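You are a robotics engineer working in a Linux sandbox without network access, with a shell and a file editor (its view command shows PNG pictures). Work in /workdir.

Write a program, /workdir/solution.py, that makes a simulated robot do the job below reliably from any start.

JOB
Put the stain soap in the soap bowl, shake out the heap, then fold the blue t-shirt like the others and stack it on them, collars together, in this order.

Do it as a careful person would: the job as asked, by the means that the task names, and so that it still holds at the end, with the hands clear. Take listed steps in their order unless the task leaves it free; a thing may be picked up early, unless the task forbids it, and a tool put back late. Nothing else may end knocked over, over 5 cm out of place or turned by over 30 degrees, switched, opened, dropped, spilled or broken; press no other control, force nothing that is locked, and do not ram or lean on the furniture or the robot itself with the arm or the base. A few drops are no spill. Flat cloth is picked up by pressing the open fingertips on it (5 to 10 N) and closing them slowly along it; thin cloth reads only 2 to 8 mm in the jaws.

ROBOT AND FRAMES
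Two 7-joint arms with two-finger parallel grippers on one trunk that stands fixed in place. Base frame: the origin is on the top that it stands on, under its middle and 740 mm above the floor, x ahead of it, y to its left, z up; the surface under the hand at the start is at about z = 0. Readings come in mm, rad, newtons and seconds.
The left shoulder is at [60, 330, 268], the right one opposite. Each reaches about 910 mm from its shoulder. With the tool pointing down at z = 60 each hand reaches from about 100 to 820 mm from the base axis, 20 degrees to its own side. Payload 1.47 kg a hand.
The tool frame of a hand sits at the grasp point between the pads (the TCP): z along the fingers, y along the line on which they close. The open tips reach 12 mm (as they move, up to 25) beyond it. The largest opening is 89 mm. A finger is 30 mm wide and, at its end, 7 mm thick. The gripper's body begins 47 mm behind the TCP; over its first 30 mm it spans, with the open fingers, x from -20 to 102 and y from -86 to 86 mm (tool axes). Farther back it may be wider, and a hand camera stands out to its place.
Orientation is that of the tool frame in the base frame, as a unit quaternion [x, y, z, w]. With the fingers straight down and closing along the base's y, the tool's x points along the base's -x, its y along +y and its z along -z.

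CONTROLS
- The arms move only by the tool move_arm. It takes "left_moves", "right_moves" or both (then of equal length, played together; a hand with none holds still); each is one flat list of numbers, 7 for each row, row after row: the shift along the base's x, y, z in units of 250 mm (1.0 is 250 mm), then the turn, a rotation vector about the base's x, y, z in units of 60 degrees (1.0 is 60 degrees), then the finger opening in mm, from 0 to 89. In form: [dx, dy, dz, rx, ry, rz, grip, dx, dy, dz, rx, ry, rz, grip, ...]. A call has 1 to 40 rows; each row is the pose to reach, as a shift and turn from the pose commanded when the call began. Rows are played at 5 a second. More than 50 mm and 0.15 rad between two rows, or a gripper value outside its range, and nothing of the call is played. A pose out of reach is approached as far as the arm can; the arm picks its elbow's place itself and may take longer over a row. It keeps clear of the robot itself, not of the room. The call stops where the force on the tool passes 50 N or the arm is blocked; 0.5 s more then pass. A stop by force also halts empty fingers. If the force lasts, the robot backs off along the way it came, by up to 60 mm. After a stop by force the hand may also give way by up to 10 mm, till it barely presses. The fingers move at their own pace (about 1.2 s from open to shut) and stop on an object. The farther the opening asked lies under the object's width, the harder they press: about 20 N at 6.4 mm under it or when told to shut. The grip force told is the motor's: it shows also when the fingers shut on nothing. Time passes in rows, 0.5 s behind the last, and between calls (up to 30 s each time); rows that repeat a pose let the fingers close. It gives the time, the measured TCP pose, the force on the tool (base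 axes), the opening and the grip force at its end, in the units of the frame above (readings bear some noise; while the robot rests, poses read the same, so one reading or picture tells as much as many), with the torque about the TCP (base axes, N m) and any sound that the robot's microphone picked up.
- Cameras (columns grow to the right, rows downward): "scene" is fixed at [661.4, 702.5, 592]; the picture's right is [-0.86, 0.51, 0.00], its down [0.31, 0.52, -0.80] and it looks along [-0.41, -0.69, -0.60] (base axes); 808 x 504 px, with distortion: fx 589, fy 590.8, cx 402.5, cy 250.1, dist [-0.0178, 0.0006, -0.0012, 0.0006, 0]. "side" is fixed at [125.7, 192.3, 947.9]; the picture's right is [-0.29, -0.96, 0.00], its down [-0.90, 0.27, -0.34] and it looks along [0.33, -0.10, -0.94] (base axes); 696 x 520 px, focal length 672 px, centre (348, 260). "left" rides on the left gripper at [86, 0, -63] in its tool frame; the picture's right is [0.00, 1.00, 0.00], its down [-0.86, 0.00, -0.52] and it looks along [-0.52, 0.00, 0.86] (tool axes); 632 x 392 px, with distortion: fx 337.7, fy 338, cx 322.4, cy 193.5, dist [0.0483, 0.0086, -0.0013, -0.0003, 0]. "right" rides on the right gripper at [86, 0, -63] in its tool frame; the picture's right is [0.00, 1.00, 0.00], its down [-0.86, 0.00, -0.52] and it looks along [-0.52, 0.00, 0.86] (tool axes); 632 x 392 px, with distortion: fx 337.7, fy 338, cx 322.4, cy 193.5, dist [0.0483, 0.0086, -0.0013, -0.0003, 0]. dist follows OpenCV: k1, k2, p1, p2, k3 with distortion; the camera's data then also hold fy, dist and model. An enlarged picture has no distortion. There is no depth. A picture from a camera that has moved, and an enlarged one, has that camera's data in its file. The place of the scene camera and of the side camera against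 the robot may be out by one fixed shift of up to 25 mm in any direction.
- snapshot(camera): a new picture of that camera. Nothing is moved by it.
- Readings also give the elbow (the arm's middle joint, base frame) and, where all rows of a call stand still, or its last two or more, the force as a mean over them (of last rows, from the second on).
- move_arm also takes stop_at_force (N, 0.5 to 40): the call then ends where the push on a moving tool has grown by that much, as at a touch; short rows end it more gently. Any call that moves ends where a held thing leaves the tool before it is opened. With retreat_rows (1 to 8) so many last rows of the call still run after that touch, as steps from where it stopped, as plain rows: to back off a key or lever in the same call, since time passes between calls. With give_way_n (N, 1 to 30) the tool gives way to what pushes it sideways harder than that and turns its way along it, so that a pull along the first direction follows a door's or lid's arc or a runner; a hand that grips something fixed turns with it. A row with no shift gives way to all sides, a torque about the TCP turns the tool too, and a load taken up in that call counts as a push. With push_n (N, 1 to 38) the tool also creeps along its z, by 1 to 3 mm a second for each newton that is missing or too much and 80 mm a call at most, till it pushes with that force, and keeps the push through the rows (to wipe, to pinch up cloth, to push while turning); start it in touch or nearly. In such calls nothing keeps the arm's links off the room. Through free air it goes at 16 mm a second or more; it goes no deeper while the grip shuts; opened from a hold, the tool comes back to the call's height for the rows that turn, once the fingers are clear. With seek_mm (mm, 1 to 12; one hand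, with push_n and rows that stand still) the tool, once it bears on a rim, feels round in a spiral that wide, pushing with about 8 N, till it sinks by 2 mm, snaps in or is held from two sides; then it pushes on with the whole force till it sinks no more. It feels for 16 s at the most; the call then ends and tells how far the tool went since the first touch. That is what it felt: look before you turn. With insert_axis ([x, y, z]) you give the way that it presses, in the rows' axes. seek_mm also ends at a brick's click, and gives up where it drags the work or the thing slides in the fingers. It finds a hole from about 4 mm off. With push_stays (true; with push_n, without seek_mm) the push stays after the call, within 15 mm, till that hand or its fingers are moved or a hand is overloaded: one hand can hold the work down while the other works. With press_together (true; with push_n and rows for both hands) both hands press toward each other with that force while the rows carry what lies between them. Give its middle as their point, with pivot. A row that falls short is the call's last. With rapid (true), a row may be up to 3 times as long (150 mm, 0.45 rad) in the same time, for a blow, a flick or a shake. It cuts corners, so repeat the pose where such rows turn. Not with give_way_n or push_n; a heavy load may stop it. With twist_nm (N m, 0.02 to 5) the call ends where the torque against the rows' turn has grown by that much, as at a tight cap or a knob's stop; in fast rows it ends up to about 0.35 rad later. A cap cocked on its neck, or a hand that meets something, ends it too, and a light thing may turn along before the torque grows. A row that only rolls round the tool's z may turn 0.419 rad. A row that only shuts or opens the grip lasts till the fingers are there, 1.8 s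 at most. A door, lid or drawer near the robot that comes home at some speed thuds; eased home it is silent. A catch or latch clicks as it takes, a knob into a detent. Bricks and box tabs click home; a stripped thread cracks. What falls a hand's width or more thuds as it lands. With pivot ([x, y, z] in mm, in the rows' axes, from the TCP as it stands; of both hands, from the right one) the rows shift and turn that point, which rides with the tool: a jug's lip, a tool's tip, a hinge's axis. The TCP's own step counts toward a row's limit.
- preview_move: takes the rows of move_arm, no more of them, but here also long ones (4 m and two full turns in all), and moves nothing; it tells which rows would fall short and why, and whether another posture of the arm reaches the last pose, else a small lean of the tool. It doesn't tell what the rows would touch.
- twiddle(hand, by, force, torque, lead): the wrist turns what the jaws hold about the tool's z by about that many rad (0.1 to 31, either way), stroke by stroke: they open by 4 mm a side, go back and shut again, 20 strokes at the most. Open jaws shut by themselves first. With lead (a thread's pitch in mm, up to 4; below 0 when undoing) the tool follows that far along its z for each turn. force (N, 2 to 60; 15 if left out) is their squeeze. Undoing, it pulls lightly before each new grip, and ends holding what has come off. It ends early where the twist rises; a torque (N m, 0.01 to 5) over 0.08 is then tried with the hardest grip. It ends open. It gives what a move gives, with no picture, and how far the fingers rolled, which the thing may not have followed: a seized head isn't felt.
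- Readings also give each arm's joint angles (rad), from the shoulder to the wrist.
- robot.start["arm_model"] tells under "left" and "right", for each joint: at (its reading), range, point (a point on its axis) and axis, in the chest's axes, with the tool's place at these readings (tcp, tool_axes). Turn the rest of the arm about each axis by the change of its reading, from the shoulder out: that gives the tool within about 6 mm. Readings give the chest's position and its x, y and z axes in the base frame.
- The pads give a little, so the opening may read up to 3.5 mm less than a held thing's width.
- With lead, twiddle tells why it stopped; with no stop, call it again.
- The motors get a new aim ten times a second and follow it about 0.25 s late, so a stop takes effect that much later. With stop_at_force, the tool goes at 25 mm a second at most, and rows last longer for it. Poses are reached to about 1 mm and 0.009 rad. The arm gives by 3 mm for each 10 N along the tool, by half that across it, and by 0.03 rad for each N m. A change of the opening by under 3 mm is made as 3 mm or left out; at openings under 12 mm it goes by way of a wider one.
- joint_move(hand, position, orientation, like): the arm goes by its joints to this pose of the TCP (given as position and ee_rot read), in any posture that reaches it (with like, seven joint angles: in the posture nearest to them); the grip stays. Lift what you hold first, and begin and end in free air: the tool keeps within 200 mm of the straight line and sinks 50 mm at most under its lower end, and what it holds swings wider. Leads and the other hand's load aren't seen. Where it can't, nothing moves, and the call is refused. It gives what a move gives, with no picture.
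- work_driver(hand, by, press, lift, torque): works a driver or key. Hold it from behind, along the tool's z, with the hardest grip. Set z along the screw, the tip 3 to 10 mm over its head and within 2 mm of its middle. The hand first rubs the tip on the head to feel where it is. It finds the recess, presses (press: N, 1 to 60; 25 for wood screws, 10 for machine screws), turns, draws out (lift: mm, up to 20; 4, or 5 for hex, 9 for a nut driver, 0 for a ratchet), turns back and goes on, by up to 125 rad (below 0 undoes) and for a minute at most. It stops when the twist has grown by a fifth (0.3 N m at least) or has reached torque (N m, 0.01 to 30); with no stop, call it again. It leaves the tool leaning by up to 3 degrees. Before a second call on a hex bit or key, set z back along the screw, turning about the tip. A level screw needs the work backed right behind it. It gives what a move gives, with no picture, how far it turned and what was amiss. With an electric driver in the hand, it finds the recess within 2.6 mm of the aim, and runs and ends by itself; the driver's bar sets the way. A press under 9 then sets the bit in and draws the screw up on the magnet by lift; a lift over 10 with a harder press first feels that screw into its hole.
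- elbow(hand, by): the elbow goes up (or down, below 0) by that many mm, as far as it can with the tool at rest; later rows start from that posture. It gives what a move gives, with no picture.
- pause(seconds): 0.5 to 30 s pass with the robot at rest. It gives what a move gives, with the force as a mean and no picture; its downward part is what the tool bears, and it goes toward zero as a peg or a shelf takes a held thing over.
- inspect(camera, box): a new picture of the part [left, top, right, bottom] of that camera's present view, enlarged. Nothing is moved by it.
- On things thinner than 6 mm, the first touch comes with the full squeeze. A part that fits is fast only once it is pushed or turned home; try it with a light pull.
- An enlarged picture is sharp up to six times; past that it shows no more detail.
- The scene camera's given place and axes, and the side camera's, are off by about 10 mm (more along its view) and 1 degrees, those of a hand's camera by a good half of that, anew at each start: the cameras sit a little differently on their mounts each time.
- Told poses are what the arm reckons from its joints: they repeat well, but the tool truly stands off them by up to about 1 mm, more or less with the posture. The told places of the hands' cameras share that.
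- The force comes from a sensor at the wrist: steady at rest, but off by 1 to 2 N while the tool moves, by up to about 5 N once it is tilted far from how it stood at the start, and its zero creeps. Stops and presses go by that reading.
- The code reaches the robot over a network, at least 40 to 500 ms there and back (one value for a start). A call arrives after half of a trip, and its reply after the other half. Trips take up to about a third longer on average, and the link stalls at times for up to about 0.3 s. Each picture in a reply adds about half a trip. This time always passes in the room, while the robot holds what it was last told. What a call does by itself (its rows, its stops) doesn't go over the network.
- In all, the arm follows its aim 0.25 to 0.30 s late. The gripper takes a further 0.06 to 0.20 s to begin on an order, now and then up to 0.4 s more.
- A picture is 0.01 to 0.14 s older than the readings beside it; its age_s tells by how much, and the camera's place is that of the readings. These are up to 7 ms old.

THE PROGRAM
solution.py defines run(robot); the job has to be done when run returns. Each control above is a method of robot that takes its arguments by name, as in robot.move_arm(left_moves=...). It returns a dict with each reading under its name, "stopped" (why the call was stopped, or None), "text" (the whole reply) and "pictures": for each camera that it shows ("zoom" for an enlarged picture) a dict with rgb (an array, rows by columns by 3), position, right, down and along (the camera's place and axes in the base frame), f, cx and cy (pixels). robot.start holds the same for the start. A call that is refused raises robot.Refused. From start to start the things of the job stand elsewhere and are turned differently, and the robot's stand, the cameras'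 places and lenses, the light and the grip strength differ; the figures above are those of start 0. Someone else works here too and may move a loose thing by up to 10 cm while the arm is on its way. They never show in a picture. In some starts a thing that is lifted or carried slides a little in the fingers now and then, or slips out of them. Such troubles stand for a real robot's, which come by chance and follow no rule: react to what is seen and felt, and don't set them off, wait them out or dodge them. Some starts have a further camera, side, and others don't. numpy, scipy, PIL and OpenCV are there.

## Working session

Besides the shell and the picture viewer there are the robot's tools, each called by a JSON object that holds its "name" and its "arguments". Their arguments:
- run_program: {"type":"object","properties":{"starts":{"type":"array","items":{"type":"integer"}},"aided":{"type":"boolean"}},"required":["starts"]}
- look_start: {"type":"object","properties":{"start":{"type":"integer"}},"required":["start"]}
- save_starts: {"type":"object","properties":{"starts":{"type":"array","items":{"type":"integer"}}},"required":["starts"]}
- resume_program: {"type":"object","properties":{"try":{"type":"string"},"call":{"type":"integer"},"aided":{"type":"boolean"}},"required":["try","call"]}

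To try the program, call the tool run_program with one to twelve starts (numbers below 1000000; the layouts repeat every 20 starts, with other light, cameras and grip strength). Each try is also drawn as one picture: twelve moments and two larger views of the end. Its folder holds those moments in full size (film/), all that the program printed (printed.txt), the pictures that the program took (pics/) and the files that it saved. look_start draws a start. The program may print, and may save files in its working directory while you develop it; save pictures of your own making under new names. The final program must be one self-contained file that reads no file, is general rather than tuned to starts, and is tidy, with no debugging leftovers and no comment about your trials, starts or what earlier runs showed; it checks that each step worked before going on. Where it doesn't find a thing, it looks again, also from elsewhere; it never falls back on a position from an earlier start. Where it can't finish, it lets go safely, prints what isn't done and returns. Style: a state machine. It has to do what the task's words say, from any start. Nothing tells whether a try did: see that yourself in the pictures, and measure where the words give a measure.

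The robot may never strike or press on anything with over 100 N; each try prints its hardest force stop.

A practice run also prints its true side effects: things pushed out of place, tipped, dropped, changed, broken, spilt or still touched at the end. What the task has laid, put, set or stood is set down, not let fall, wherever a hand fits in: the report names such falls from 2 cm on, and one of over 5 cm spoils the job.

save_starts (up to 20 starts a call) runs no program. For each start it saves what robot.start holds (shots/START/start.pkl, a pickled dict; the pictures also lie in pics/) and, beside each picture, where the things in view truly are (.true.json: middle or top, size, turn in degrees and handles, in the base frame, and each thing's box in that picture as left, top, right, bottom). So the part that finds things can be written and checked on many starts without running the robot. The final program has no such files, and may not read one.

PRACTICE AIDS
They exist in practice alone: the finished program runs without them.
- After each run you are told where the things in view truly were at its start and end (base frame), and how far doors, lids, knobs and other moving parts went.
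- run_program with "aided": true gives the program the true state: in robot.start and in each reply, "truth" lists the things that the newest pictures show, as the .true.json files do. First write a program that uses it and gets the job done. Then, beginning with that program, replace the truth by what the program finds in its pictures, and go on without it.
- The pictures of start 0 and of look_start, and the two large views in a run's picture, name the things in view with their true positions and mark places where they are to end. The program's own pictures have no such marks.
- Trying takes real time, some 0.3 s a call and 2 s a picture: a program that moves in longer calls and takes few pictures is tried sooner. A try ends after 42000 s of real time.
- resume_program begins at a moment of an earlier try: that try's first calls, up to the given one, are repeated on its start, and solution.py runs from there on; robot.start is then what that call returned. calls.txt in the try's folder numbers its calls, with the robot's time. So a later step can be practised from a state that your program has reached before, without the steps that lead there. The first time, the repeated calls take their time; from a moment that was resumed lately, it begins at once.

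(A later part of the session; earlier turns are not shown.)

View /workdir/view/a.png

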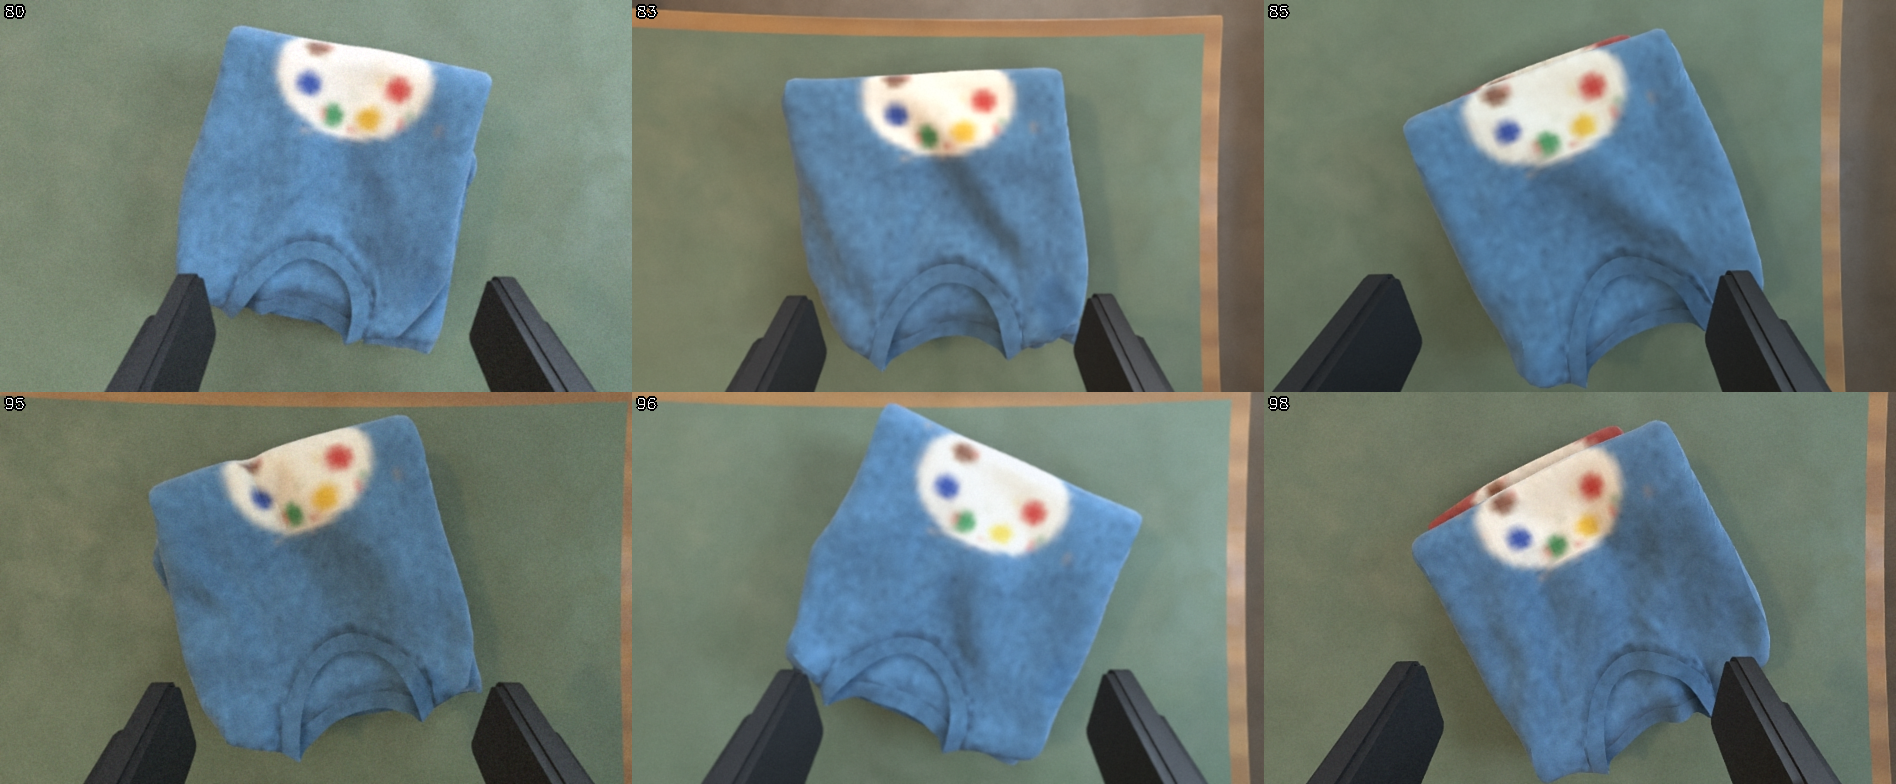

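View /workdir/runs/015_start96/film.png

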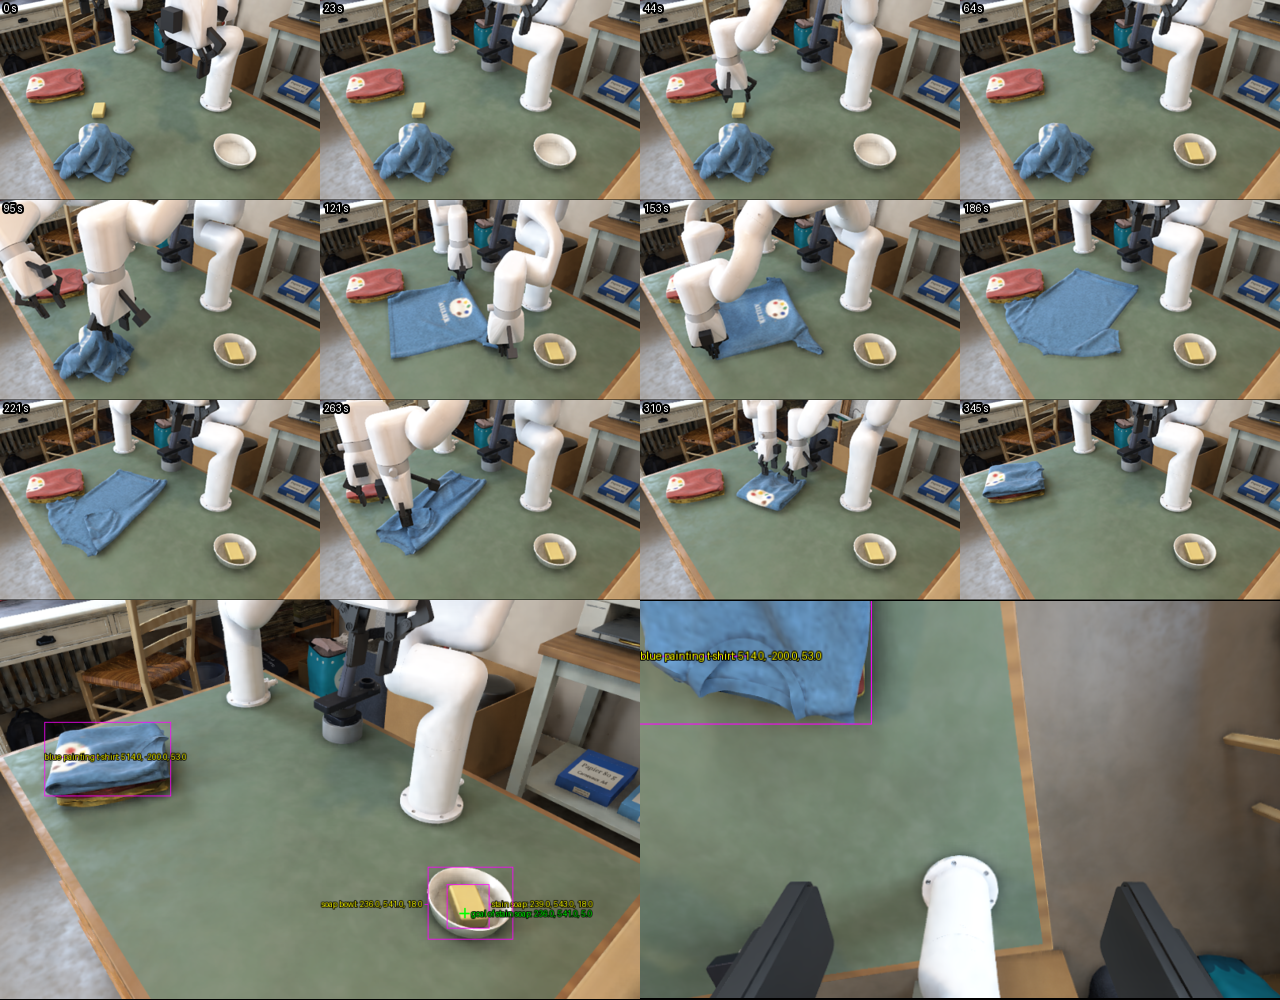

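```bash
cd /workdir; ls; wc -l src/*.py; cat tools/build.sh; cat src/a_motion.py
```

```text
__pycache__
dev
pics
runs
shots
solution.py
src
src_011
src_013
start0
tools
view
   353 src/a_motion.py
   295 src/b_sight.py
   111 src/c_cloth.py
   212 src/d_hands.py
    80 src/dev_log.py
    22 src/dev_resume.py
   187 src/e4.py
    11 src/e5.py
   422 src/e_job.py
     5 src/v009.py
    15 src/v011.py
     7 src/v015.py
     7 src/x1.py
     8 src/x2.py
    21 src/x3.py
  1756 total
#!/bin/sh
# build.sh [variant]: joins the sources; with a variant, the development layer too
cd /workdir/src; cat a_motion.py b_sight.py c_cloth.py d_hands.py e_job.py > ../solution.py
[ -n "$1" ] && cat dev_log.py $1.py >> ../solution.py
wc -l ../solution.py
import collections
import itertools

import cv2
import numpy as np
from scipy import ndimage
from scipy.optimize import least_squares
from scipy.spatial.transform import Rotation as Rot

HANDS = ('left', 'right')
OTHER = {'left': 'right', 'right': 'left'}
SIDE = {'left': 1, 'right': -1}
TIP = 24.0                      # the shut fingertips reach this far beyond the TCP
DOWN = Rot.from_quat([1, 0, 0, 0])
SOAP = (70.0, 45.0, 25.0)
BOWL_RADIUS, BOWL_HEIGHT = 63.0, 35.0
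PILE_HEIGHT = 41.0
HEM = 345.0                     # the t-shirt is about this wide
CLEAR = 38.0                    # a pinch keeps this far from the bowl and the pile


class Trouble(Exception):
    """A step went wrong in a way that calls for letting go and looking again."""


def unit(degrees):
    return np.array([np.cos(np.radians(degrees)), np.sin(np.radians(degrees))])


def heading(v):
    return float(np.degrees(np.arctan2(v[1], v[0])))


def wrap(angle, period=360.0):
    return (angle + period / 2) % period - period / 2


def norm(v):
    return np.linalg.norm(v, axis=-1)


def at(xy, z):
    return np.array([xy[0], xy[1], z], float)


def tool(camera, lean=0.0, toward=None):
    """Fingers down with the hand camera on the side `camera`, then leaning to the heading `toward`."""
    axis = at(unit((camera if toward is None else toward) - 90), 0)
    return Rot.from_rotvec(np.radians(lean) * axis) * Rot.from_euler('z', camera, degrees=True) * DOWN


def tcp_of(pose):
    return pose[0] - TIP * pose[1].apply([0, 0, 1])


def between(a, b, share):
    turn = (b[1] * a[1].inv()).as_rotvec()
    return a[0] + share * (b[0] - a[0]), Rot.from_rotvec(share * turn) * a[1]


class Arm:
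    """Kinematics of one arm, for many postures at once."""

    def __init__(self, model, chest):
        self.zero = np.array(model['at'])
        self.limits = np.array(model['range'])
        self.points = np.array(model['point']) + chest
        self.axes = np.array(model['axis']) / norm(np.array(model['axis']))[:, None]
        self.tcp = np.array(model['tcp']) + chest
        self.frame = Rot.from_matrix(np.array(model['tool_axes']).T).as_matrix()
        self.skew = [np.cross(np.eye(3), a) for a in self.axes]
        self.base = self.points[0, :2]

    def forward(self, q):
        turn, shift = np.tile(np.eye(3), (len(q), 1, 1)), np.zeros((len(q), 3))
        points, axes = [], []
        for i, k in enumerate(self.skew):
            points.append(turn @ self.points[i] + shift)
            axes.append(turn @ self.axes[i])
            a = (q[:, i] - self.zero[i])[:, None, None]
            turn = turn @ (np.eye(3) + np.sin(a) * k + (1 - np.cos(a)) * (k @ k))
            shift = points[-1] - turn @ self.points[i]
        return turn @ self.tcp + shift, turn @ self.frame, np.stack(points, 1), np.stack(axes, 1)

    def inverse(self, q, tcp, frame, steps, freedom=(1, 1, .4, 1, 1, 1, 1)):
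        """Damped least squares from q; gives the postures and what is left of the error."""
        weight = np.array(freedom)
        for step in range(steps + 1):
            t, m, points, axes = self.forward(q)
            error = np.c_[(tcp - t) / 300, Rot.from_matrix(frame @ m.transpose(0, 2, 1)).as_rotvec()]
            if step == steps:
                return q, norm(error)
            jac = np.concatenate([np.cross(axes, t[:, None] - points) / 300, axes], 2) * weight[:, None] ** .5
            gain = np.linalg.solve(jac.transpose(0, 2, 1) @ jac + 5e-4 * np.eye(6), error[..., None])
            dq = (jac @ gain)[..., 0] * weight ** .5
            q = np.clip(q + dq / np.maximum(1, abs(dq).max(1, keepdims=True) / .4), *self.limits.T)

    def posture(self, tcp, frame):
        """The elbow-up posture for each pose."""
        out = tcp[:, :2] - self.base
        bearing = np.arctan2(out[:, 1], out[:, 0])
        spin = np.arctan2(frame[:, 1, 0], frame[:, 0, 0]) - bearing
        q = np.tile([0, 0, 0, 1.9, 0, 1.2, 0], (len(tcp), 1))
        axes = self.forward(q[:1])[3][0]
        q[:, 0] = bearing * np.sign(axes[0, 2])
        q[:, 6] = wrap(spin, 2 * np.pi) * np.sign(axes[6, 2])
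        return self.inverse(q, tcp, frame, 12, (1, 1, .02, 1, 1, 1, 1))

    def balls(self, q):
        """The arm as balls (x, y, z, radius): column, upper arm, forearm, wrist, gripper and camera."""
        t, m, p, _ = self.forward(q)
        y, z = m[:, :, 1], m[:, :, 2]
        camera = t + m @ [86, 0, -70]
        rods = [(p[:, 0] - [0, 0, 230], p[:, 0], 95, 4), (p[:, 0], p[:, 2], 60, 5), (p[:, 3], p[:, 4], 55, 6),
                (p[:, 4] + 20 * z, t - 180 * z, 50, 2), (t - 150 * z, t - 85 * z, 44, 2),
                (t - 55 * z - 42 * y, t - 55 * z + 42 * y, 26, 3), (camera, camera, 24, 1), (t - 15 * z, t, 20, 2)]
        return np.stack([np.c_[a + k * (b - a), np.full(len(q), r)]
                         for a, b, r, n in rods for k in np.linspace(0, 1, n)], 1)

    def follow(self, paths, counts):
        """Tracks paths of fingertip poses; gives for each its first posture, its strain and its balls."""
        tips = np.array([[p[0] for p in path] for path in paths])
        turns = [Rot.concatenate([path[k][1] for path in paths]) for k in range(len(paths[0]))]
        frame = turns[0].as_matrix()
        q, miss = self.posture(tips[:, 0] - TIP * frame[:, :, 2], frame)
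        postures, jump = [q], np.zeros(len(paths))
        for k, count in enumerate(counts):
            turn = (turns[k + 1] * turns[k].inv()).as_rotvec()
            for share in np.arange(1, count + 1) / count:
                frame = (Rot.from_rotvec(share * turn) * turns[k]).as_matrix()
                tip = tips[:, k] + share * (tips[:, k + 1] - tips[:, k])
                q, error = self.inverse(q, tip - TIP * frame[:, :, 2], frame, 4)
                miss, jump = np.maximum(miss, error), np.maximum(jump, abs(q - postures[-1]).max(1))
                postures.append(q)
        q = np.stack(postures, 1)
        balls = self.balls(q.reshape(-1, 7)).reshape(*q.shape[:2], -1, 4)
        over = lambda x: np.maximum(x, 0).reshape(len(paths), -1).max(1)
        room = np.minimum(q - self.limits[:, 0], self.limits[:, 1] - q)
        hand, links = balls[:, :, 15:], balls[:, :, 9:17]
        strain = (2000 * over(miss - .004) + 30 * over(jump - .6) + 100 * over(.12 - room) + 30 * over(1.0 - q[..., 3])
                  + 20 * over(.45 - abs(q[..., 5])) + 5 * over(abs(q[..., 6]) - 2.4)
                  + over(90 + links[..., 3] - links[..., 2]) / 5 + over(38 - hand[:, :, :-2, 2])
                  + over(85 + hand[..., 3] - norm(hand[..., :2] - self.base) - np.maximum(hand[..., 2] - 330, 0)) / 2
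                  + over(85 + balls[:, :, 9:, 3] - norm(balls[:, :, 9:, :2])) / 2)
        return q[:, 0], strain, balls


def gap(a, b):
    """Least distance between two arms' balls that move in step."""
    return (norm(a[..., :, None, :3] - b[..., None, :, :3]) - a[..., :, None, 3] - b[..., None, :, 3]).min()


class Option:
    """One way for a hand to do a step: a path of fingertip poses, its cost and the choices behind it."""

    def __init__(self, path, cost=0.0, **choices):
        self.path, self.cost, self.posture = path, cost, None
        self.__dict__.update(choices)


class Plan:
    """The options chosen for the working hands, and where an idle hand waits."""

    def __init__(self, options, idle, cost, choice=None):
        self.options, self.idle, self.cost, self.choice = options, idle, cost, choice
        self.hands = list(options)

    def part(self, first, last=None):
        return {hand: option.path[first:last] for hand, option in self.options.items()}


def cheapest(plans):
    return min(plans, key=lambda plan: plan.cost, default=Plan({}, {}, np.inf))


class Rig:
    """The two arms, moved by fingertip poses."""

    def __init__(self, robot):
        self.robot, self.last = robot, robot.start
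        chest = np.array(robot.start['chest position'])
        self.arms = {h: Arm(robot.start['arm_model'][h], chest) for h in HANDS}
        self.pose = {h: self.measured(h) for h in HANDS}
        self.grip = {h: min(89.0, round(self.opening(h))) for h in HANDS}
        self.obstacles = []                         # each is a function for the distance from its outline, and its height

    def measured(self, hand):
        turn = Rot.from_quat(self.last[hand + '_ee_rot'])
        return np.array(self.last[hand + '_position']) + TIP * turn.apply([0, 0, 1]), turn

    def opening(self, hand):
        return self.last[hand + '_opening']

    def force(self, hand):
        return np.array(self.last[hand + '_force'])

    def joints(self, hand):
        return np.array(self.last[hand + '_joint angles'])

    @staticmethod
    def rest_pose(hand, aside=False):
        if aside:
            return np.array([250.0, 540.0 * SIDE[hand], 400.0]), tool(45 * SIDE[hand], 10)
        return np.array([330.0, 390.0 * SIDE[hand], 380.0]), tool(10 * SIDE[hand], 10)

    def choose(self, options):
        """The cheapest Plan whose options are in reach and keep the arms clear of each other."""
        paths = [o.path for group in options.values() for o in group]
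        tips = np.array([[p[0] for p in path] for path in paths])
        turns = [Rot.concatenate([path[k][1] for path in paths]) for k in range(tips.shape[1])]
        counts = [int(max(norm(tips[:, k + 1] - tips[:, k]).max() / 90,
                          (turns[k + 1] * turns[k].inv()).magnitude().max() / .35)) + 1 for k in range(len(turns) - 1)]
        ranked = []
        for hand in HANDS:
            group = options.get(hand) or [Option([self.rest_pose(hand, aside)], float(aside)) for aside in (False, True)]
            postures, strain, balls = self.arms[hand].follow([o.path for o in group], counts if hand in options else [])
            total, low = strain + [o.cost for o in group], balls[:, :, 17:]
            for outside, height in self.obstacles:
                room = np.hypot(np.maximum(outside(low[..., :2]), 0), np.maximum(low[..., 2] - height, 0)) - low[..., 3]
                total += 4 * np.maximum(CLEAR - 24 - room.min((1, 2)), 0)
            ranked.append([(total[i], group[i], postures[i], balls[i].astype(np.float32)) for i in np.argsort(total)[:14]])
        best, best_cost = None, np.inf
        for left, right in sorted(itertools.product(*ranked), key=lambda pair: pair[0][0] + pair[1][0]):
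            cost = left[0] + right[0]
            if cost >= best_cost:
                break
            cost += max(0, 60 - gap(left[3], right[3])) ** 2 / 70
            if cost < best_cost:
                best, best_cost = dict(zip(HANDS, (left, right))), cost
        for _, option, posture, _ in best.values():
            option.posture = posture
        return Plan({h: best[h][1] for h in options}, {h: best[h][1] for h in HANDS if h not in options}, best_cost, options)

    def assign(self, jobs, options):
        """Deals the jobs out to the hands in the cheapest way; options(hand, job) lists the ways to do one."""
        return cheapest(self.choose({hand: options(hand, job) for hand, job in zip(order, jobs)})
                        for order in itertools.permutations(HANDS, len(jobs)))

    def refine(self, plan, option, spread):
        """Improves a plan by trying options near its own; option(hand, x) makes one from a vector of numbers."""
        rng = np.random.default_rng(0)
        for scale in np.geomspace(1.3, .4, 12):
            steps = lambda: scale * spread * rng.normal(size=(13, len(spread))) * (rng.random((13, len(spread))) < .4)
            plan = self.choose({h: [o] + [option(h, o.x + step) for step in steps()] for h, o in plan.options.items()})
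        return plan

    def rows(self, hand, steps):
        tcp, turn = tcp_of(self.pose[hand]), self.pose[hand][1]
        return [float(v) for pose, grip in steps
                for v in (*(tcp_of(pose) - tcp) / 250, *(pose[1] * turn.inv()).as_rotvec() / (np.pi / 3), grip)]

    def play(self, plan, **how):
        """Plays rows of (pose, opening) for one or both hands; raises Trouble where they fall short."""
        total = len(next(iter(plan.values())))
        size = -(-total // -(-total // 40))
        touching = 'push_n' in how or 'stop_at_force' in how
        for first in range(0, total, size):
            part = {hand: steps[first:first + size] for hand, steps in plan.items()}
            try:
                self.last = self.robot.move_arm(**{h + '_moves': self.rows(h, s) for h, s in part.items()}, **how)
            except self.robot.Refused as refusal:
                raise Trouble(str(refusal))
            short = False
            for hand, steps in part.items():
                aim, self.grip[hand] = steps[-1]
                now = self.measured(hand)
                off = norm(now[0] - aim[0]) > 14 or (now[1] * aim[1].inv()).magnitude() > .08
                self.pose[hand] = now if off or touching or self.last['stopped'] else aim
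                short |= off
            if not touching and (short or self.last['stopped']):
                raise Trouble(self.last['stopped'] or 'a move fell short')

    def move(self, paths, grip=None, step=48.0, hold=0, **how):
        """Moves the hands in step through their fingertip poses, by at most `step` mm a row."""
        turn = min(.44, step * .003) if step > 50 else .145
        now, plan = {h: self.pose[h] for h in paths}, {h: [] for h in paths}
        grips = {h: self.grip[h] if grip is None else grip for h in paths}
        for aims in zip(*paths.values()):
            aims = dict(zip(paths, aims))
            count = 1
            for hand, aim in aims.items():
                angle = (aim[1] * now[hand][1].inv()).magnitude()
                count = max(count, int((norm(aim[0] - now[hand][0]) + TIP * angle) / step) + 1, int(angle / turn) + 1)
            for hand, aim in aims.items():
                plan[hand] += [(between(now[hand], aim, k / count), grips[hand]) for k in range(1, count + 1)]
            now = aims
        if step > 50:
            how['rapid'] = True
        self.play({h: steps + steps[-1:] * hold for h, steps in plan.items()}, **how)

    def shift(self, hands, by, **how):
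        self.move({h: [(self.pose[h][0] + by, self.pose[h][1])] for h in hands}, **how)

    def set_grip(self, hands, opening):
        self.play({h: [(self.pose[h], opening)] for h in hands})

    def jump(self, hand, pose, posture=None):
        """Goes by the joints to a pose in free air; by rows along the same way where that is refused."""
        arm, tcp = self.arms[hand], tcp_of(pose)
        if posture is None:
            posture = arm.posture(tcp[None], pose[1].as_matrix()[None])[0][0]
        if abs(posture - self.joints(hand)).max() < .25 and norm(pose[0] - self.pose[hand][0]) < 5:
            return
        try:
            self.last = self.robot.joint_move(hand=hand, position=tcp.tolist(), orientation=pose[1].as_quat().tolist(),
                                              like=[float(v) for v in posture])
        except self.robot.Refused:
            tcps, frames, _, _ = arm.forward(np.linspace(self.joints(hand), posture, 8)[1:-1])
            tips = tcps + TIP * frames[:, :, 2]
            tips[:, 2] = np.maximum(tips[:, 2], min(pose[0][2], self.pose[hand][0][2]))
            return self.move({hand: list(zip(tips, Rot.from_matrix(frames))) + [pose]})
        self.pose[hand] = pose
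        if self.last['stopped'] or norm(self.measured(hand)[0] - pose[0]) > 14:
            self.pose[hand] = self.measured(hand)
            raise Trouble(self.last['stopped'] or 'a move fell short')

    def rest(self, hands=HANDS):
        for hand in sorted(hands, key=lambda h: -self.pose[h][0][2]):
            self.jump(hand, self.rest_pose(hand))

    def approach(self, plan, opening):
        """Brings the working hands to their first poses, by way of their own sides, and an idle hand to rest."""
        if len(plan.hands) == 2 or all(self.pose[h][0][2] < 350 for h in HANDS):
            self.rest()
        for hand, option in plan.idle.items():
            if norm(self.pose[OTHER[hand]][0] - option.path[0][0]) < 330:
                self.rest(plan.hands)
            self.jump(hand, option.path[0], option.posture)
        if any(abs(self.grip[h] - opening) > 2 for h in plan.hands):
            self.set_grip(plan.hands, opening)
        for hand, option in plan.options.items():
            self.jump(hand, option.path[0], option.posture)

    def begin(self, plan, opening):
        """Approaches a plan's first poses; takes other options for a hand whose path fails the robot's own preview."""
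        first = plan
        for _ in range(8):
            self.approach(plan, opening)
            rows = {h + '_moves': self.rows(h, [(pose, self.grip[h]) for pose in path]) for h, path in plan.part(1).items()}
            try:
                told = self.robot.preview_move(**rows)['text']
            except self.robot.Refused:
                return plan
            short = [hand for hand in plan.hands if hand + ' hand would fall short' in told]
            if not short:
                return plan
            for hand in short:
                plan.options[hand].cost += 100
            plan = self.choose(plan.choice)
            if plan.cost > first.cost + 40:
                break
        self.approach(first, opening)
        return first
```

```bash
cd /workdir; cat src/b_sight.py
```

```text
class Patch:
    """A top-down raster of a level plane; rows run along `angle`, columns to its left."""

    def __init__(self, centre, half, step, angle=0.0):
        self.step, self.axes = step, np.array([unit(angle), unit(angle + 90)])
        half = np.broadcast_to(half, 2)
        self.shape = tuple(int(2 * h / step) + 1 for h in half)
        self.corner = np.array(centre[:2], float) - half @ self.axes
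        self.xy = self.world(np.moveaxis(np.indices(self.shape), 0, -1))

    def world(self, cells):
        return self.corner + self.step * np.asarray(cells, float) @ self.axes

    def read(self, image, xy):
        """The image's values at base-frame points."""
        cells = np.moveaxis((xy - self.corner) @ self.axes.T / self.step, -1, 0)
        return ndimage.map_coordinates(image.astype(np.float32), cells, order=1, mode='nearest')

    def disc(self, radius):
        size = 2 * int(round(radius / self.step)) + 1
        return cv2.getStructuringElement(cv2.MORPH_ELLIPSE, (size, size))

    def morph(self, mask, operation, radius):
        return cv2.morphologyEx(mask.astype(np.uint8), operation, self.disc(radius)) > 0

    def depth(self, mask):
        """Distance from the mask's border in mm: positive inside, negative outside."""
        inner, outer = (cv2.distanceTransform(m.astype(np.uint8), cv2.DIST_L2, 0) for m in (mask, ~mask))
        return np.where(mask, inner - .5, .5 - outer) * self.step

    def blobs(self, mask, least):
        """The connected parts of the mask with at least that area, largest first."""
        count, labels, stats, _ = cv2.connectedComponentsWithStats(mask.astype(np.uint8))
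        areas = stats[:, cv2.CC_STAT_AREA] * self.step ** 2
        return [labels == k for k in sorted(range(1, count), key=lambda k: -areas[k]) if areas[k] >= least]

    def area(self, mask):
        return mask.sum() * self.step ** 2

    def outline(self, mask):
        contours = cv2.findContours(mask.astype(np.uint8), cv2.RETR_EXTERNAL, cv2.CHAIN_APPROX_NONE)[0]
        return self.world(max(contours, key=len)[:, 0, ::-1])

    def hull(self, mask):
        filled = np.zeros(self.shape, np.uint8)
        return cv2.fillConvexPoly(filled, cv2.convexHull(cv2.findNonZero(mask.astype(np.uint8))), 1) > 0


class Box:
    """A rectangle on the table: its length lies along the heading `angle`."""

    def __init__(self, centre, angle, length, width):
        self.centre, self.angle, self.length, self.width = np.array(centre, float), angle, length, width
        self.axes = np.array([unit(angle), unit(angle + 90)])

    @classmethod
    def around(cls, points):
        centre, (a, b), angle = cv2.minAreaRect(points.astype(np.float32))
        return cls(centre, angle, a, b) if a > b else cls(centre, angle + 90, b, a)

    def point(self, along, across):
        return self.centre + np.array([along, across]) @ self.axes

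    def local(self, xy):
        return (xy - self.centre) @ self.axes.T

    def outside(self, xy):
        """Distance of points from the rectangle, negative inside."""
        over = abs(self.local(xy)) - [self.length / 2, self.width / 2]
        return norm(np.maximum(over, 0)) + np.minimum(over.max(-1), 0)


class View:
    """A picture of a hand camera. Its colours are read as log ratios against the table's green."""

    def __init__(self, hand, picture, opening):
        self.hand, self.rgb = hand, np.ascontiguousarray(picture['rgb'])
        self.lens = np.array([[picture['f'], 0, picture['cx']], [0, picture.get('fy', picture['f']), picture['cy']], [0, 0, 1]])
        self.dist = np.array(picture.get('dist', [0] * 5), float)
        self.told = np.array([picture[k] for k in ('right', 'down', 'along')]).T, np.array(picture['position'])
        self.frame, self.position = self.told
        red, green, blue = np.moveaxis(np.log(cv2.GaussianBlur(self.rgb.astype(np.float32), (0, 0), .7) + 6), -1, 0)
        self.tones = np.dstack([green, red - green, blue - green])
        self.clear = np.ones(self.rgb.shape[:2], np.uint8)
        for side in (1, -1):
            finger = np.array([(x, side * y, z) for z, thick, wide in ((33 - opening / 7, 12, 10), (-35, 25, 22))
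                               for x in (-wide, wide) for y in (opening / 2 - 4, opening / 2 + thick)]) - [86, 0, -63]
            pixels = self.pixels(finger @ np.array([[0, 1, 0], [-.86, 0, -.52], [-.52, 0, .86]]).T)
            cv2.fillConvexPoly(self.clear, cv2.convexHull(pixels.astype(np.int32)), 0)

    def pixels(self, local):
        depth = np.maximum(local[..., 2], 1e-3)
        x, y = np.clip(local[..., 0] / depth, -3, 3), np.clip(local[..., 1] / depth, -3, 3)
        k1, k2, p1, p2, k3 = self.dist
        r2 = np.minimum(x * x + y * y, 1.5)
        gain = 1 + k1 * r2 + k2 * r2 ** 2 + k3 * r2 ** 3
        bent = np.stack([x * gain + 2 * p1 * x * y + p2 * (r2 + 2 * x * x), y * gain + p1 * (r2 + 2 * y * y) + 2 * p2 * x * y], -1)
        return (bent * np.diag(self.lens)[:2] + self.lens[:2, 2]).astype(np.float32)

    def rays(self, pixels):
        flat = cv2.undistortPoints(np.array(pixels, float).reshape(-1, 1, 2), self.lens, self.dist)[:, 0]
        rays = np.c_[flat, np.ones(len(flat))]
        return rays / norm(rays)[:, None]

    def mount(self, error):
        """Corrects the told camera pose by a turn and a shift in the camera's own axes."""
        frame, position = self.told
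        self.frame, self.position = frame @ Rot.from_rotvec(error[:3]).as_matrix(), position + frame @ error[3:]

    def onto(self, patch, z, image):
        pixels = self.pixels((np.dstack([patch.xy, np.full(patch.shape, z)]) - self.position) @ self.frame)
        return cv2.remap(image, pixels, None, cv2.INTER_LINEAR)

    def table_tones(self):
        patch = Patch((380, 0), (260, 380), 8)
        tones = self.onto(patch, 0, self.tones)[self.onto(patch, 0, self.clear) > 0]
        return tones[(tones[:, 1] < .12) & (tones[:, 1] > -.24) & (tones[:, 2] < -.04) & (tones[:, 2] > -.42)]

    def balance(self, green):
        """Takes the camera's cast and this picture's exposure out of the tones."""
        tones = self.table_tones()
        level = tones[norm(tones[:, 1:] - green[1:]) < .06, 0]
        self.tones = self.tones - np.float32([np.median(level) if len(level) > 40 else green[0], *green[1:]])

    def colours(self, patch, z):
        """Masks of the colours of the job's things on the plane at height z."""
        seen = self.onto(patch, z, self.clear) > 0
        light, red, blue = np.moveaxis(self.onto(patch, z, self.tones), -1, 0)
        masks = dict(green=(np.hypot(red + .02, blue - .02) < .11) & (abs(light) < .6),
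                     blue=(blue - .6 * red > .25) & (red < .04) & (blue > .12),
                     red=(red > .45) & (blue > -.14),
                     yellow=(light > .15) & (blue - .5 * red < -.17) & (red < .33),
                     white=(light > .27) & (blue > .02) & (red > -.08) & (red < .3), seen=seen)
        return {name: mask & seen for name, mask in masks.items()}


def mount_errors(views):
    """How each hand camera sits on its mount, from features that several pictures share."""
    sift, features, matches = cv2.SIFT_create(1500, contrastThreshold=.004), [], []
    for view in views:
        keys, looks = sift.detectAndCompute(cv2.cvtColor(view.rgb, cv2.COLOR_RGB2GRAY), view.clear)
        pixels = np.array([k.pt for k in keys])
        plain = cv2.erode((norm(view.tones[..., 1:]) < .13).astype(np.uint8), np.ones((9, 9)))
        features.append((view.rays(pixels), np.sqrt(looks / looks.sum(1, keepdims=True)), plain[tuple(pixels.T[::-1].astype(int))] > 0))
    for i, j in itertools.combinations(range(len(views)), 2):
        alike = features[i][1] @ features[j][1].T
        best, (second, first) = alike.argmax(1), np.sort(alike, 1)[:, -2:].T
        for a in np.flatnonzero((1 - first < .7 * (1 - second)) & (alike.argmax(0)[best] == np.arange(len(best)))):
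            matches.append([i, j, *features[i][0][a], *features[j][0][best[a]], features[i][2][a] & features[j][2][best[a]]])
    matches = np.array(matches).reshape(-1, 9)
    frames, positions = (np.array([view.told[k] for view in views]) for k in (0, 1))
    which, spread = [HANDS.index(view.hand) for view in views], np.repeat([.01, 5.0], 3)

    def meet(x):
        errors = (x.reshape(2, 6) * spread)[which]
        frame, position = frames @ Rot.from_rotvec(errors[:, :3]).as_matrix(), positions + (frames @ errors[:, 3:, None])[..., 0]
        i, j = matches[:, :2].T.astype(int)
        a, b = (frame[i] @ matches[:, 2:5, None])[..., 0], (frame[j] @ matches[:, 5:8, None])[..., 0]
        across, base = np.cross(a, b), position[j] - position[i]
        sine = np.maximum(norm(across), 1e-6)
        reach = (np.cross(base, b) * across).sum(1) / sine ** 2
        return (base * across).sum(1) / sine, position[i, 2] + reach * a[:, 2], sine

    def misfit(x):
        miss, height, sine = meet(x)
        return np.r_[miss, (height * sine)[matches[:, 8] > 0], 1.5 * x]

    x = np.zeros(12)
    miss, height, sine = meet(x)
    matches = matches[(abs(miss) < 30) & (height > -60) & (height < 160) & (sine > .12)]
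    for scale in (4, 1.5):
        x = least_squares(misfit, x, loss='cauchy', f_scale=scale).x
    return dict(zip(HANDS, x.reshape(2, 6) * spread))


def find_table(views):
    patch = Patch((500, 0), (900, 1300), 8)
    green = sum(patch.morph(view.colours(patch, 0)['green'], cv2.MORPH_OPEN, 16) for view in views) > 0
    table = Box.around(patch.outline(patch.blobs(green, 0)[0]))
    return Box(table.centre, table.angle, table.length + 20, table.width + 20)


def sightings(views, patch, z, colour, least, table):
    """Blobs of a colour on the table that a view shows whole, each with how steeply it is seen."""
    for view in views:
        colours = view.colours(patch, z)
        hidden = patch.morph(~colours['seen'], cv2.MORPH_DILATE, 6)
        for blob in patch.blobs(patch.morph(colours[colour], cv2.MORPH_OPEN, 4), least):
            centre = patch.xy[blob].mean(0)
            if table.outside(centre) < -20 and not (blob & hidden).any():
                yield blob, colours, norm(centre - view.position[:2]) / view.position[2] + view.position[2] / 2000


def find_bowl(views, patch, table):
    """The centre of the round white rim, or None."""
    found = []
    for blob, _, slant in sightings(views, patch, BOWL_HEIGHT, 'white', 4000, table):
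        centre, radius = cv2.minEnclosingCircle(patch.outline(blob).astype(np.float32))
        if abs(radius - BOWL_RADIUS) < 7 and patch.area(patch.hull(blob)) > .88 * np.pi * radius ** 2:
            found.append((slant, centre))
    return np.array(min(found)[1]) if found else None


def find_soap(views, patch, table):
    found = []
    for blob, _, slant in sightings(views, patch, SOAP[2] / 2, 'yellow', 900, table):
        box = Box.around(patch.outline(blob))
        if .6 * SOAP[0] < box.length < 1.5 * SOAP[0] and .8 * SOAP[2] < box.width < 1.6 * SOAP[1]:
            found.append((slant, box))
    return min(found, key=lambda f: f[0])[1] if found else None


def square_up(patch, mask, angle):
    """The rectangle along the middle parts of a roughly rectangular mask's four sides."""
    outline, centre = patch.outline(mask), patch.xy[mask].mean(0)
    for _ in range(3):
        axes = np.array([unit(angle), unit(angle + 90)])
        local, half = (outline - centre) @ axes.T, 2 * abs((patch.xy[mask] - centre) @ axes.T).mean(0)
        sides, tilts = {}, []
        for k, sign in itertools.product((0, 1), (1, -1)):
            side = local[(sign * local[:, k] > 0) & (abs(local[:, 1 - k]) < .75 * half[1 - k])]
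            if len(side) < 10:
                raise Trouble('the cloth has no four sides')
            sides[k, sign] = np.median(side[:, k]) + sign * patch.step / 2
            tilts.append((2 * k - 1) * np.degrees(np.arctan(np.polyfit(side[:, 1 - k], side[:, k], 1)[0])))
        centre = centre + np.array([sides[k, 1] + sides[k, -1] for k in (0, 1)]) / 2 @ axes
        angle += np.mean(tilts)
    return Box(centre, angle, *(sides[k, 1] - sides[k, -1] for k in (0, 1)))


def find_pile(views, patch, table):
    """The top shirt of the pile, its length heading from the collar to the end that shows the print."""
    found = []
    for blob, colours, slant in sightings(views, patch, PILE_HEIGHT - 6, 'red', 20000, table):
        shirt = patch.hull(blob)
        box, motif = Box.around(patch.outline(shirt)), colours['white'] & shirt
        if 150 < box.width and box.length < 300 and patch.area(motif) > 1000:
            toward = heading(patch.xy[motif].mean(0) - box.centre)
            found.append((slant, square_up(patch, shirt, toward + wrap(box.angle - toward, 90))))
    return min(found, key=lambda f: f[0])[1] if found else None


class Eyes:
    """Takes pictures with the hand cameras, once these are calibrated on a round of views."""
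    ROUND = (((380, 330, 560), 0, 31), ((400, 20, 560), -70, 31), ((480, 330, 420), 55, 31), ((480, 200, 480), 0, 58))

    def __init__(self, rig):
        self.rig, self.green, self.errors, self.table = rig, None, None, None

    def shoot(self, hand):
        view = View(hand, self.rig.robot.snapshot(camera=hand)['pictures'][hand], self.rig.opening(hand))
        if self.errors:
            view.balance(self.green[hand])
            view.mount(self.errors[hand])
        return view

    def look_round(self, offset=0.0):
        """Views of the whole table from both hands; the first round also calibrates the cameras."""
        views = [] if self.errors else [self.shoot(hand) for hand in HANDS]
        self.rig.rest()
        for hand in HANDS:
            if self.rig.grip[hand] < 85:
                self.rig.set_grip([hand], 89)
            for (x, y, z), camera, lean in self.ROUND:
                self.rig.jump(hand, (np.array([x - offset, y * SIDE[hand], z], float), tool(camera * SIDE[hand], lean)))
                views.append(self.shoot(hand))
            self.rig.rest([hand])
        if not self.errors:
            self.green = {h: np.median(np.concatenate([v.table_tones() for v in views if v.hand == h]), 0) for h in HANDS}
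            for view in views:
                view.balance(self.green[view.hand])
            self.errors = mount_errors(views)
            for view in views:
                view.mount(self.errors[view.hand])
            self.table = find_table(views)
        return views

    def above(self, xy, height=690.0, angle=0.0):
        """A view from as straight above the point as a hand gets, the picture's top toward `angle` if it can."""
        def options(hand, _):
            out, found = xy - self.rig.arms[hand].base, []
            for back, lower, turn in itertools.product((0, 100, 200, 300), (0, 70), (0, 30, -30, 60, -60, 90, -90)):
                if back and turn:
                    continue
                pose = tool(heading(out) if back else angle + turn, 31 + np.degrees(np.arctan2(back, height - lower)))
                camera = at(xy - back * out / norm(out), height - lower)
                found.append(Option([(camera - pose.apply([86, 0, -63 - TIP]), pose)],
                                    back / 15 + lower / 20 + abs(turn) / 20 + norm(out) / 150))
            return found

        plan = self.rig.assign([xy], options)
        self.rig.approach(plan, 89)
        return self.shoot(plan.hands[0])
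```

```bash
cd /workdir; cat src/c_cloth.py
```

```text
class Cloth:
    """The blue shirt as one view shows it: its silhouette, outline and print."""

    def __init__(self, view, table, z=4.0):
        wide = Patch(view.position, (520, 640), 4.0)
        blobs = wide.blobs(wide.morph(view.colours(wide, z)['blue'], cv2.MORPH_OPEN, 4), 1500)
        points = [wide.xy[b] for b in blobs if table.outside(wide.xy[b].mean(0)) < 0]
        if not points:
            raise Trouble('the blue shirt is not in view')
        low, high = np.concatenate(points).min(0), np.concatenate(points).max(0)
        self.patch = patch = Patch((low + high) / 2, (high - low) / 2 + 50, 1.0)
        colours = view.colours(patch, z)
        blue = np.any(patch.blobs(cv2.GaussianBlur(colours['blue'].astype(np.float32), (0, 0), 1.5) > .5, 800), 0)
        inside, near = patch.depth(patch.hull(blue)), patch.depth(blue)
        self.motif = np.zeros(patch.shape, bool)
        for mark in patch.blobs(colours['white'], 60):
            self.motif |= mark & (inside > -3) & ((inside[mark] > 2).mean() > .6 and near[mark].max() > -7)
        joined = patch.morph(blue | self.motif, cv2.MORPH_CLOSE, 4) & patch.morph(self.motif, cv2.MORPH_DILATE, 8)
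        self.mask = ndimage.binary_fill_holes(patch.blobs(blue | joined, 0)[0])
        self.motif &= self.mask
        self.whole = not (patch.morph(~colours['seen'], cv2.MORPH_DILATE, 4) & self.mask).any()
        self.field = patch.depth(self.mask)
        self.outline, self.points = patch.outline(self.mask), patch.xy[self.mask]
        self.centre, self.area = self.points.mean(0), patch.area(self.mask)

    def depth(self, xy):
        return self.patch.read(self.field, xy)

    def pinch(self, tip):
        """The point and closing heading that take a tip of the outline with the least cloth under the open fingers."""
        point = tip - 4 * unit(heading(tip - self.points[norm(self.points - tip) < 30].mean(0)))
        fingers = np.array([(side * 26, across) for side in (1, -1) for across in (-12, 0, 12)])
        under = lambda angle: (np.maximum(self.depth(point + fingers @ [unit(angle), unit(angle + 90)]) + 5, 0) ** 2).sum()
        return point, min(range(0, 180, 5), key=under)

    def tips(self):
        """Pairs of points that stick out of the shirt's bulk, as cuffs and corners do; the likeliest pair first."""
        patch, tips = self.patch, []
        beyond = -patch.depth(self.field > 24) - 24
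        for tip in patch.blobs(self.mask & (beyond > 3), 8)[:7]:
            points = patch.xy[tip & (beyond > beyond[tip].max() - 2)]
            tips.append((points.mean(0), patch.area(tip)))
        worth = lambda a, b: min(norm(a[0] - b[0]), 450) ** 1.2 * np.sqrt(min(a[1], 150) * min(b[1], 150))
        return [(a[0], b[0]) for a, b in sorted(itertools.combinations(tips, 2), key=lambda pair: -worth(*pair))]

    def beside(self, tip, other):
        """Points of the outline near a tip, by falling distance from the other tip."""
        found = [tip]
        for point in self.outline[np.argsort(-norm(self.outline - other))]:
            if norm(point - tip) < 150 and norm(point - other) > 160 and norm(np.array(found) - point).min() > 35:
                found.append(point)
        return found[1:]

    def farthest(self, direction, among):
        """The outline's farthest point in a direction, among some of its points."""
        points = self.outline[among] if np.any(among) else self.outline
        reach = points @ direction
        return points[reach > reach.max() - 2].mean(0)

    def body(self):
        """The hem with both side seams, as a Box centred on the hem and heading for the collar; or None."""
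        hem = [(0, y) for y in np.linspace(-.8, .8, 11)]
        marks = np.array(hem + [(x, side) for side in (1, -1) for x in np.linspace(40, 180, 8)])

        def misfit(x):
            depth = self.depth(x[:2] + (marks * [1, x[3] / 2]) @ [unit(x[2]), unit(x[2] + 90)])
            return np.r_[np.where(marks[:, 0] > 110, np.minimum(depth, 6), depth), (x[3] - HEM) / 8]

        corners = cv2.approxPolyDP(cv2.convexHull(self.outline.astype(np.float32)), 4, True)[:, 0].astype(float)
        guesses = []
        for a, b in itertools.permutations(corners, 2):
            angle = heading(a - b) - 90
            if 270 < norm(a - b) < 390 and (self.centre - a) @ unit(angle) > 80:
                guesses.append(np.r_[(a + b) / 2, angle, HEM])
        fits = [least_squares(misfit, x, loss='soft_l1', f_scale=4, x_scale=[4, 4, 1, 4], max_nfev=30).x
                for x in sorted(guesses, key=lambda x: abs(misfit(x)).mean())[:4]]
        for x in sorted(fits, key=lambda x: abs(misfit(x)).mean())[:1]:
            body = Box(x[:2], x[2], 0, x[3])
            body.misfit = abs(misfit(x)).mean()
            along, across = body.local(self.patch.xy[self.motif]).T
            body.face_up = (along < 270).sum() > 300
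            if body.misfit < 4.5 and abs(x[3] - HEM) < 35 and ((along < 150) | (abs(across) > 100)).sum() < 400:
                return body
        return None

    def corner(self, frame, along, across, reach=70):
        """The outline's corner near the frame's point (along, across), with `along` 0 at the hem."""
        outward = np.array([-1 if along < 100 else 1, np.sign(across)]) @ frame.axes / np.sqrt(2)
        return self.farthest(outward, norm(self.outline - frame.point(along, across)) < reach)

    def end(self, frame, across, way):
        """Where the cloth ends on a line along the frame, ahead (way 1) or behind (way -1)."""
        among = abs(frame.local(self.outline)[:, 1] - across) < 10
        return frame.point(frame.local(self.farthest(way * frame.axes[0], among))[0], across)

    def neck(self, frame):
        """The middle between the collar's two points."""
        local = frame.local(self.outline)
        return np.mean([self.farthest(frame.axes[0], abs(local[:, 1] - 60 * side) < 35) for side in (1, -1)], 0)

    def sleeve(self, frame, side):
        local = frame.local(self.outline)
        return self.farthest(np.array([.3, side]) @ frame.axes, local[:, 0] > 290)

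    def edges(self, frame, stations):
        """How far the cloth reaches to the left and to the right of the frame's axis at each station."""
        local = frame.local(self.points)
        rows = [local[abs(local[:, 0] - x) < 6, 1] for x in stations]
        return {side: np.array([(side * row).max(initial=0) + 1 for row in rows]) for side in (1, -1)}
```

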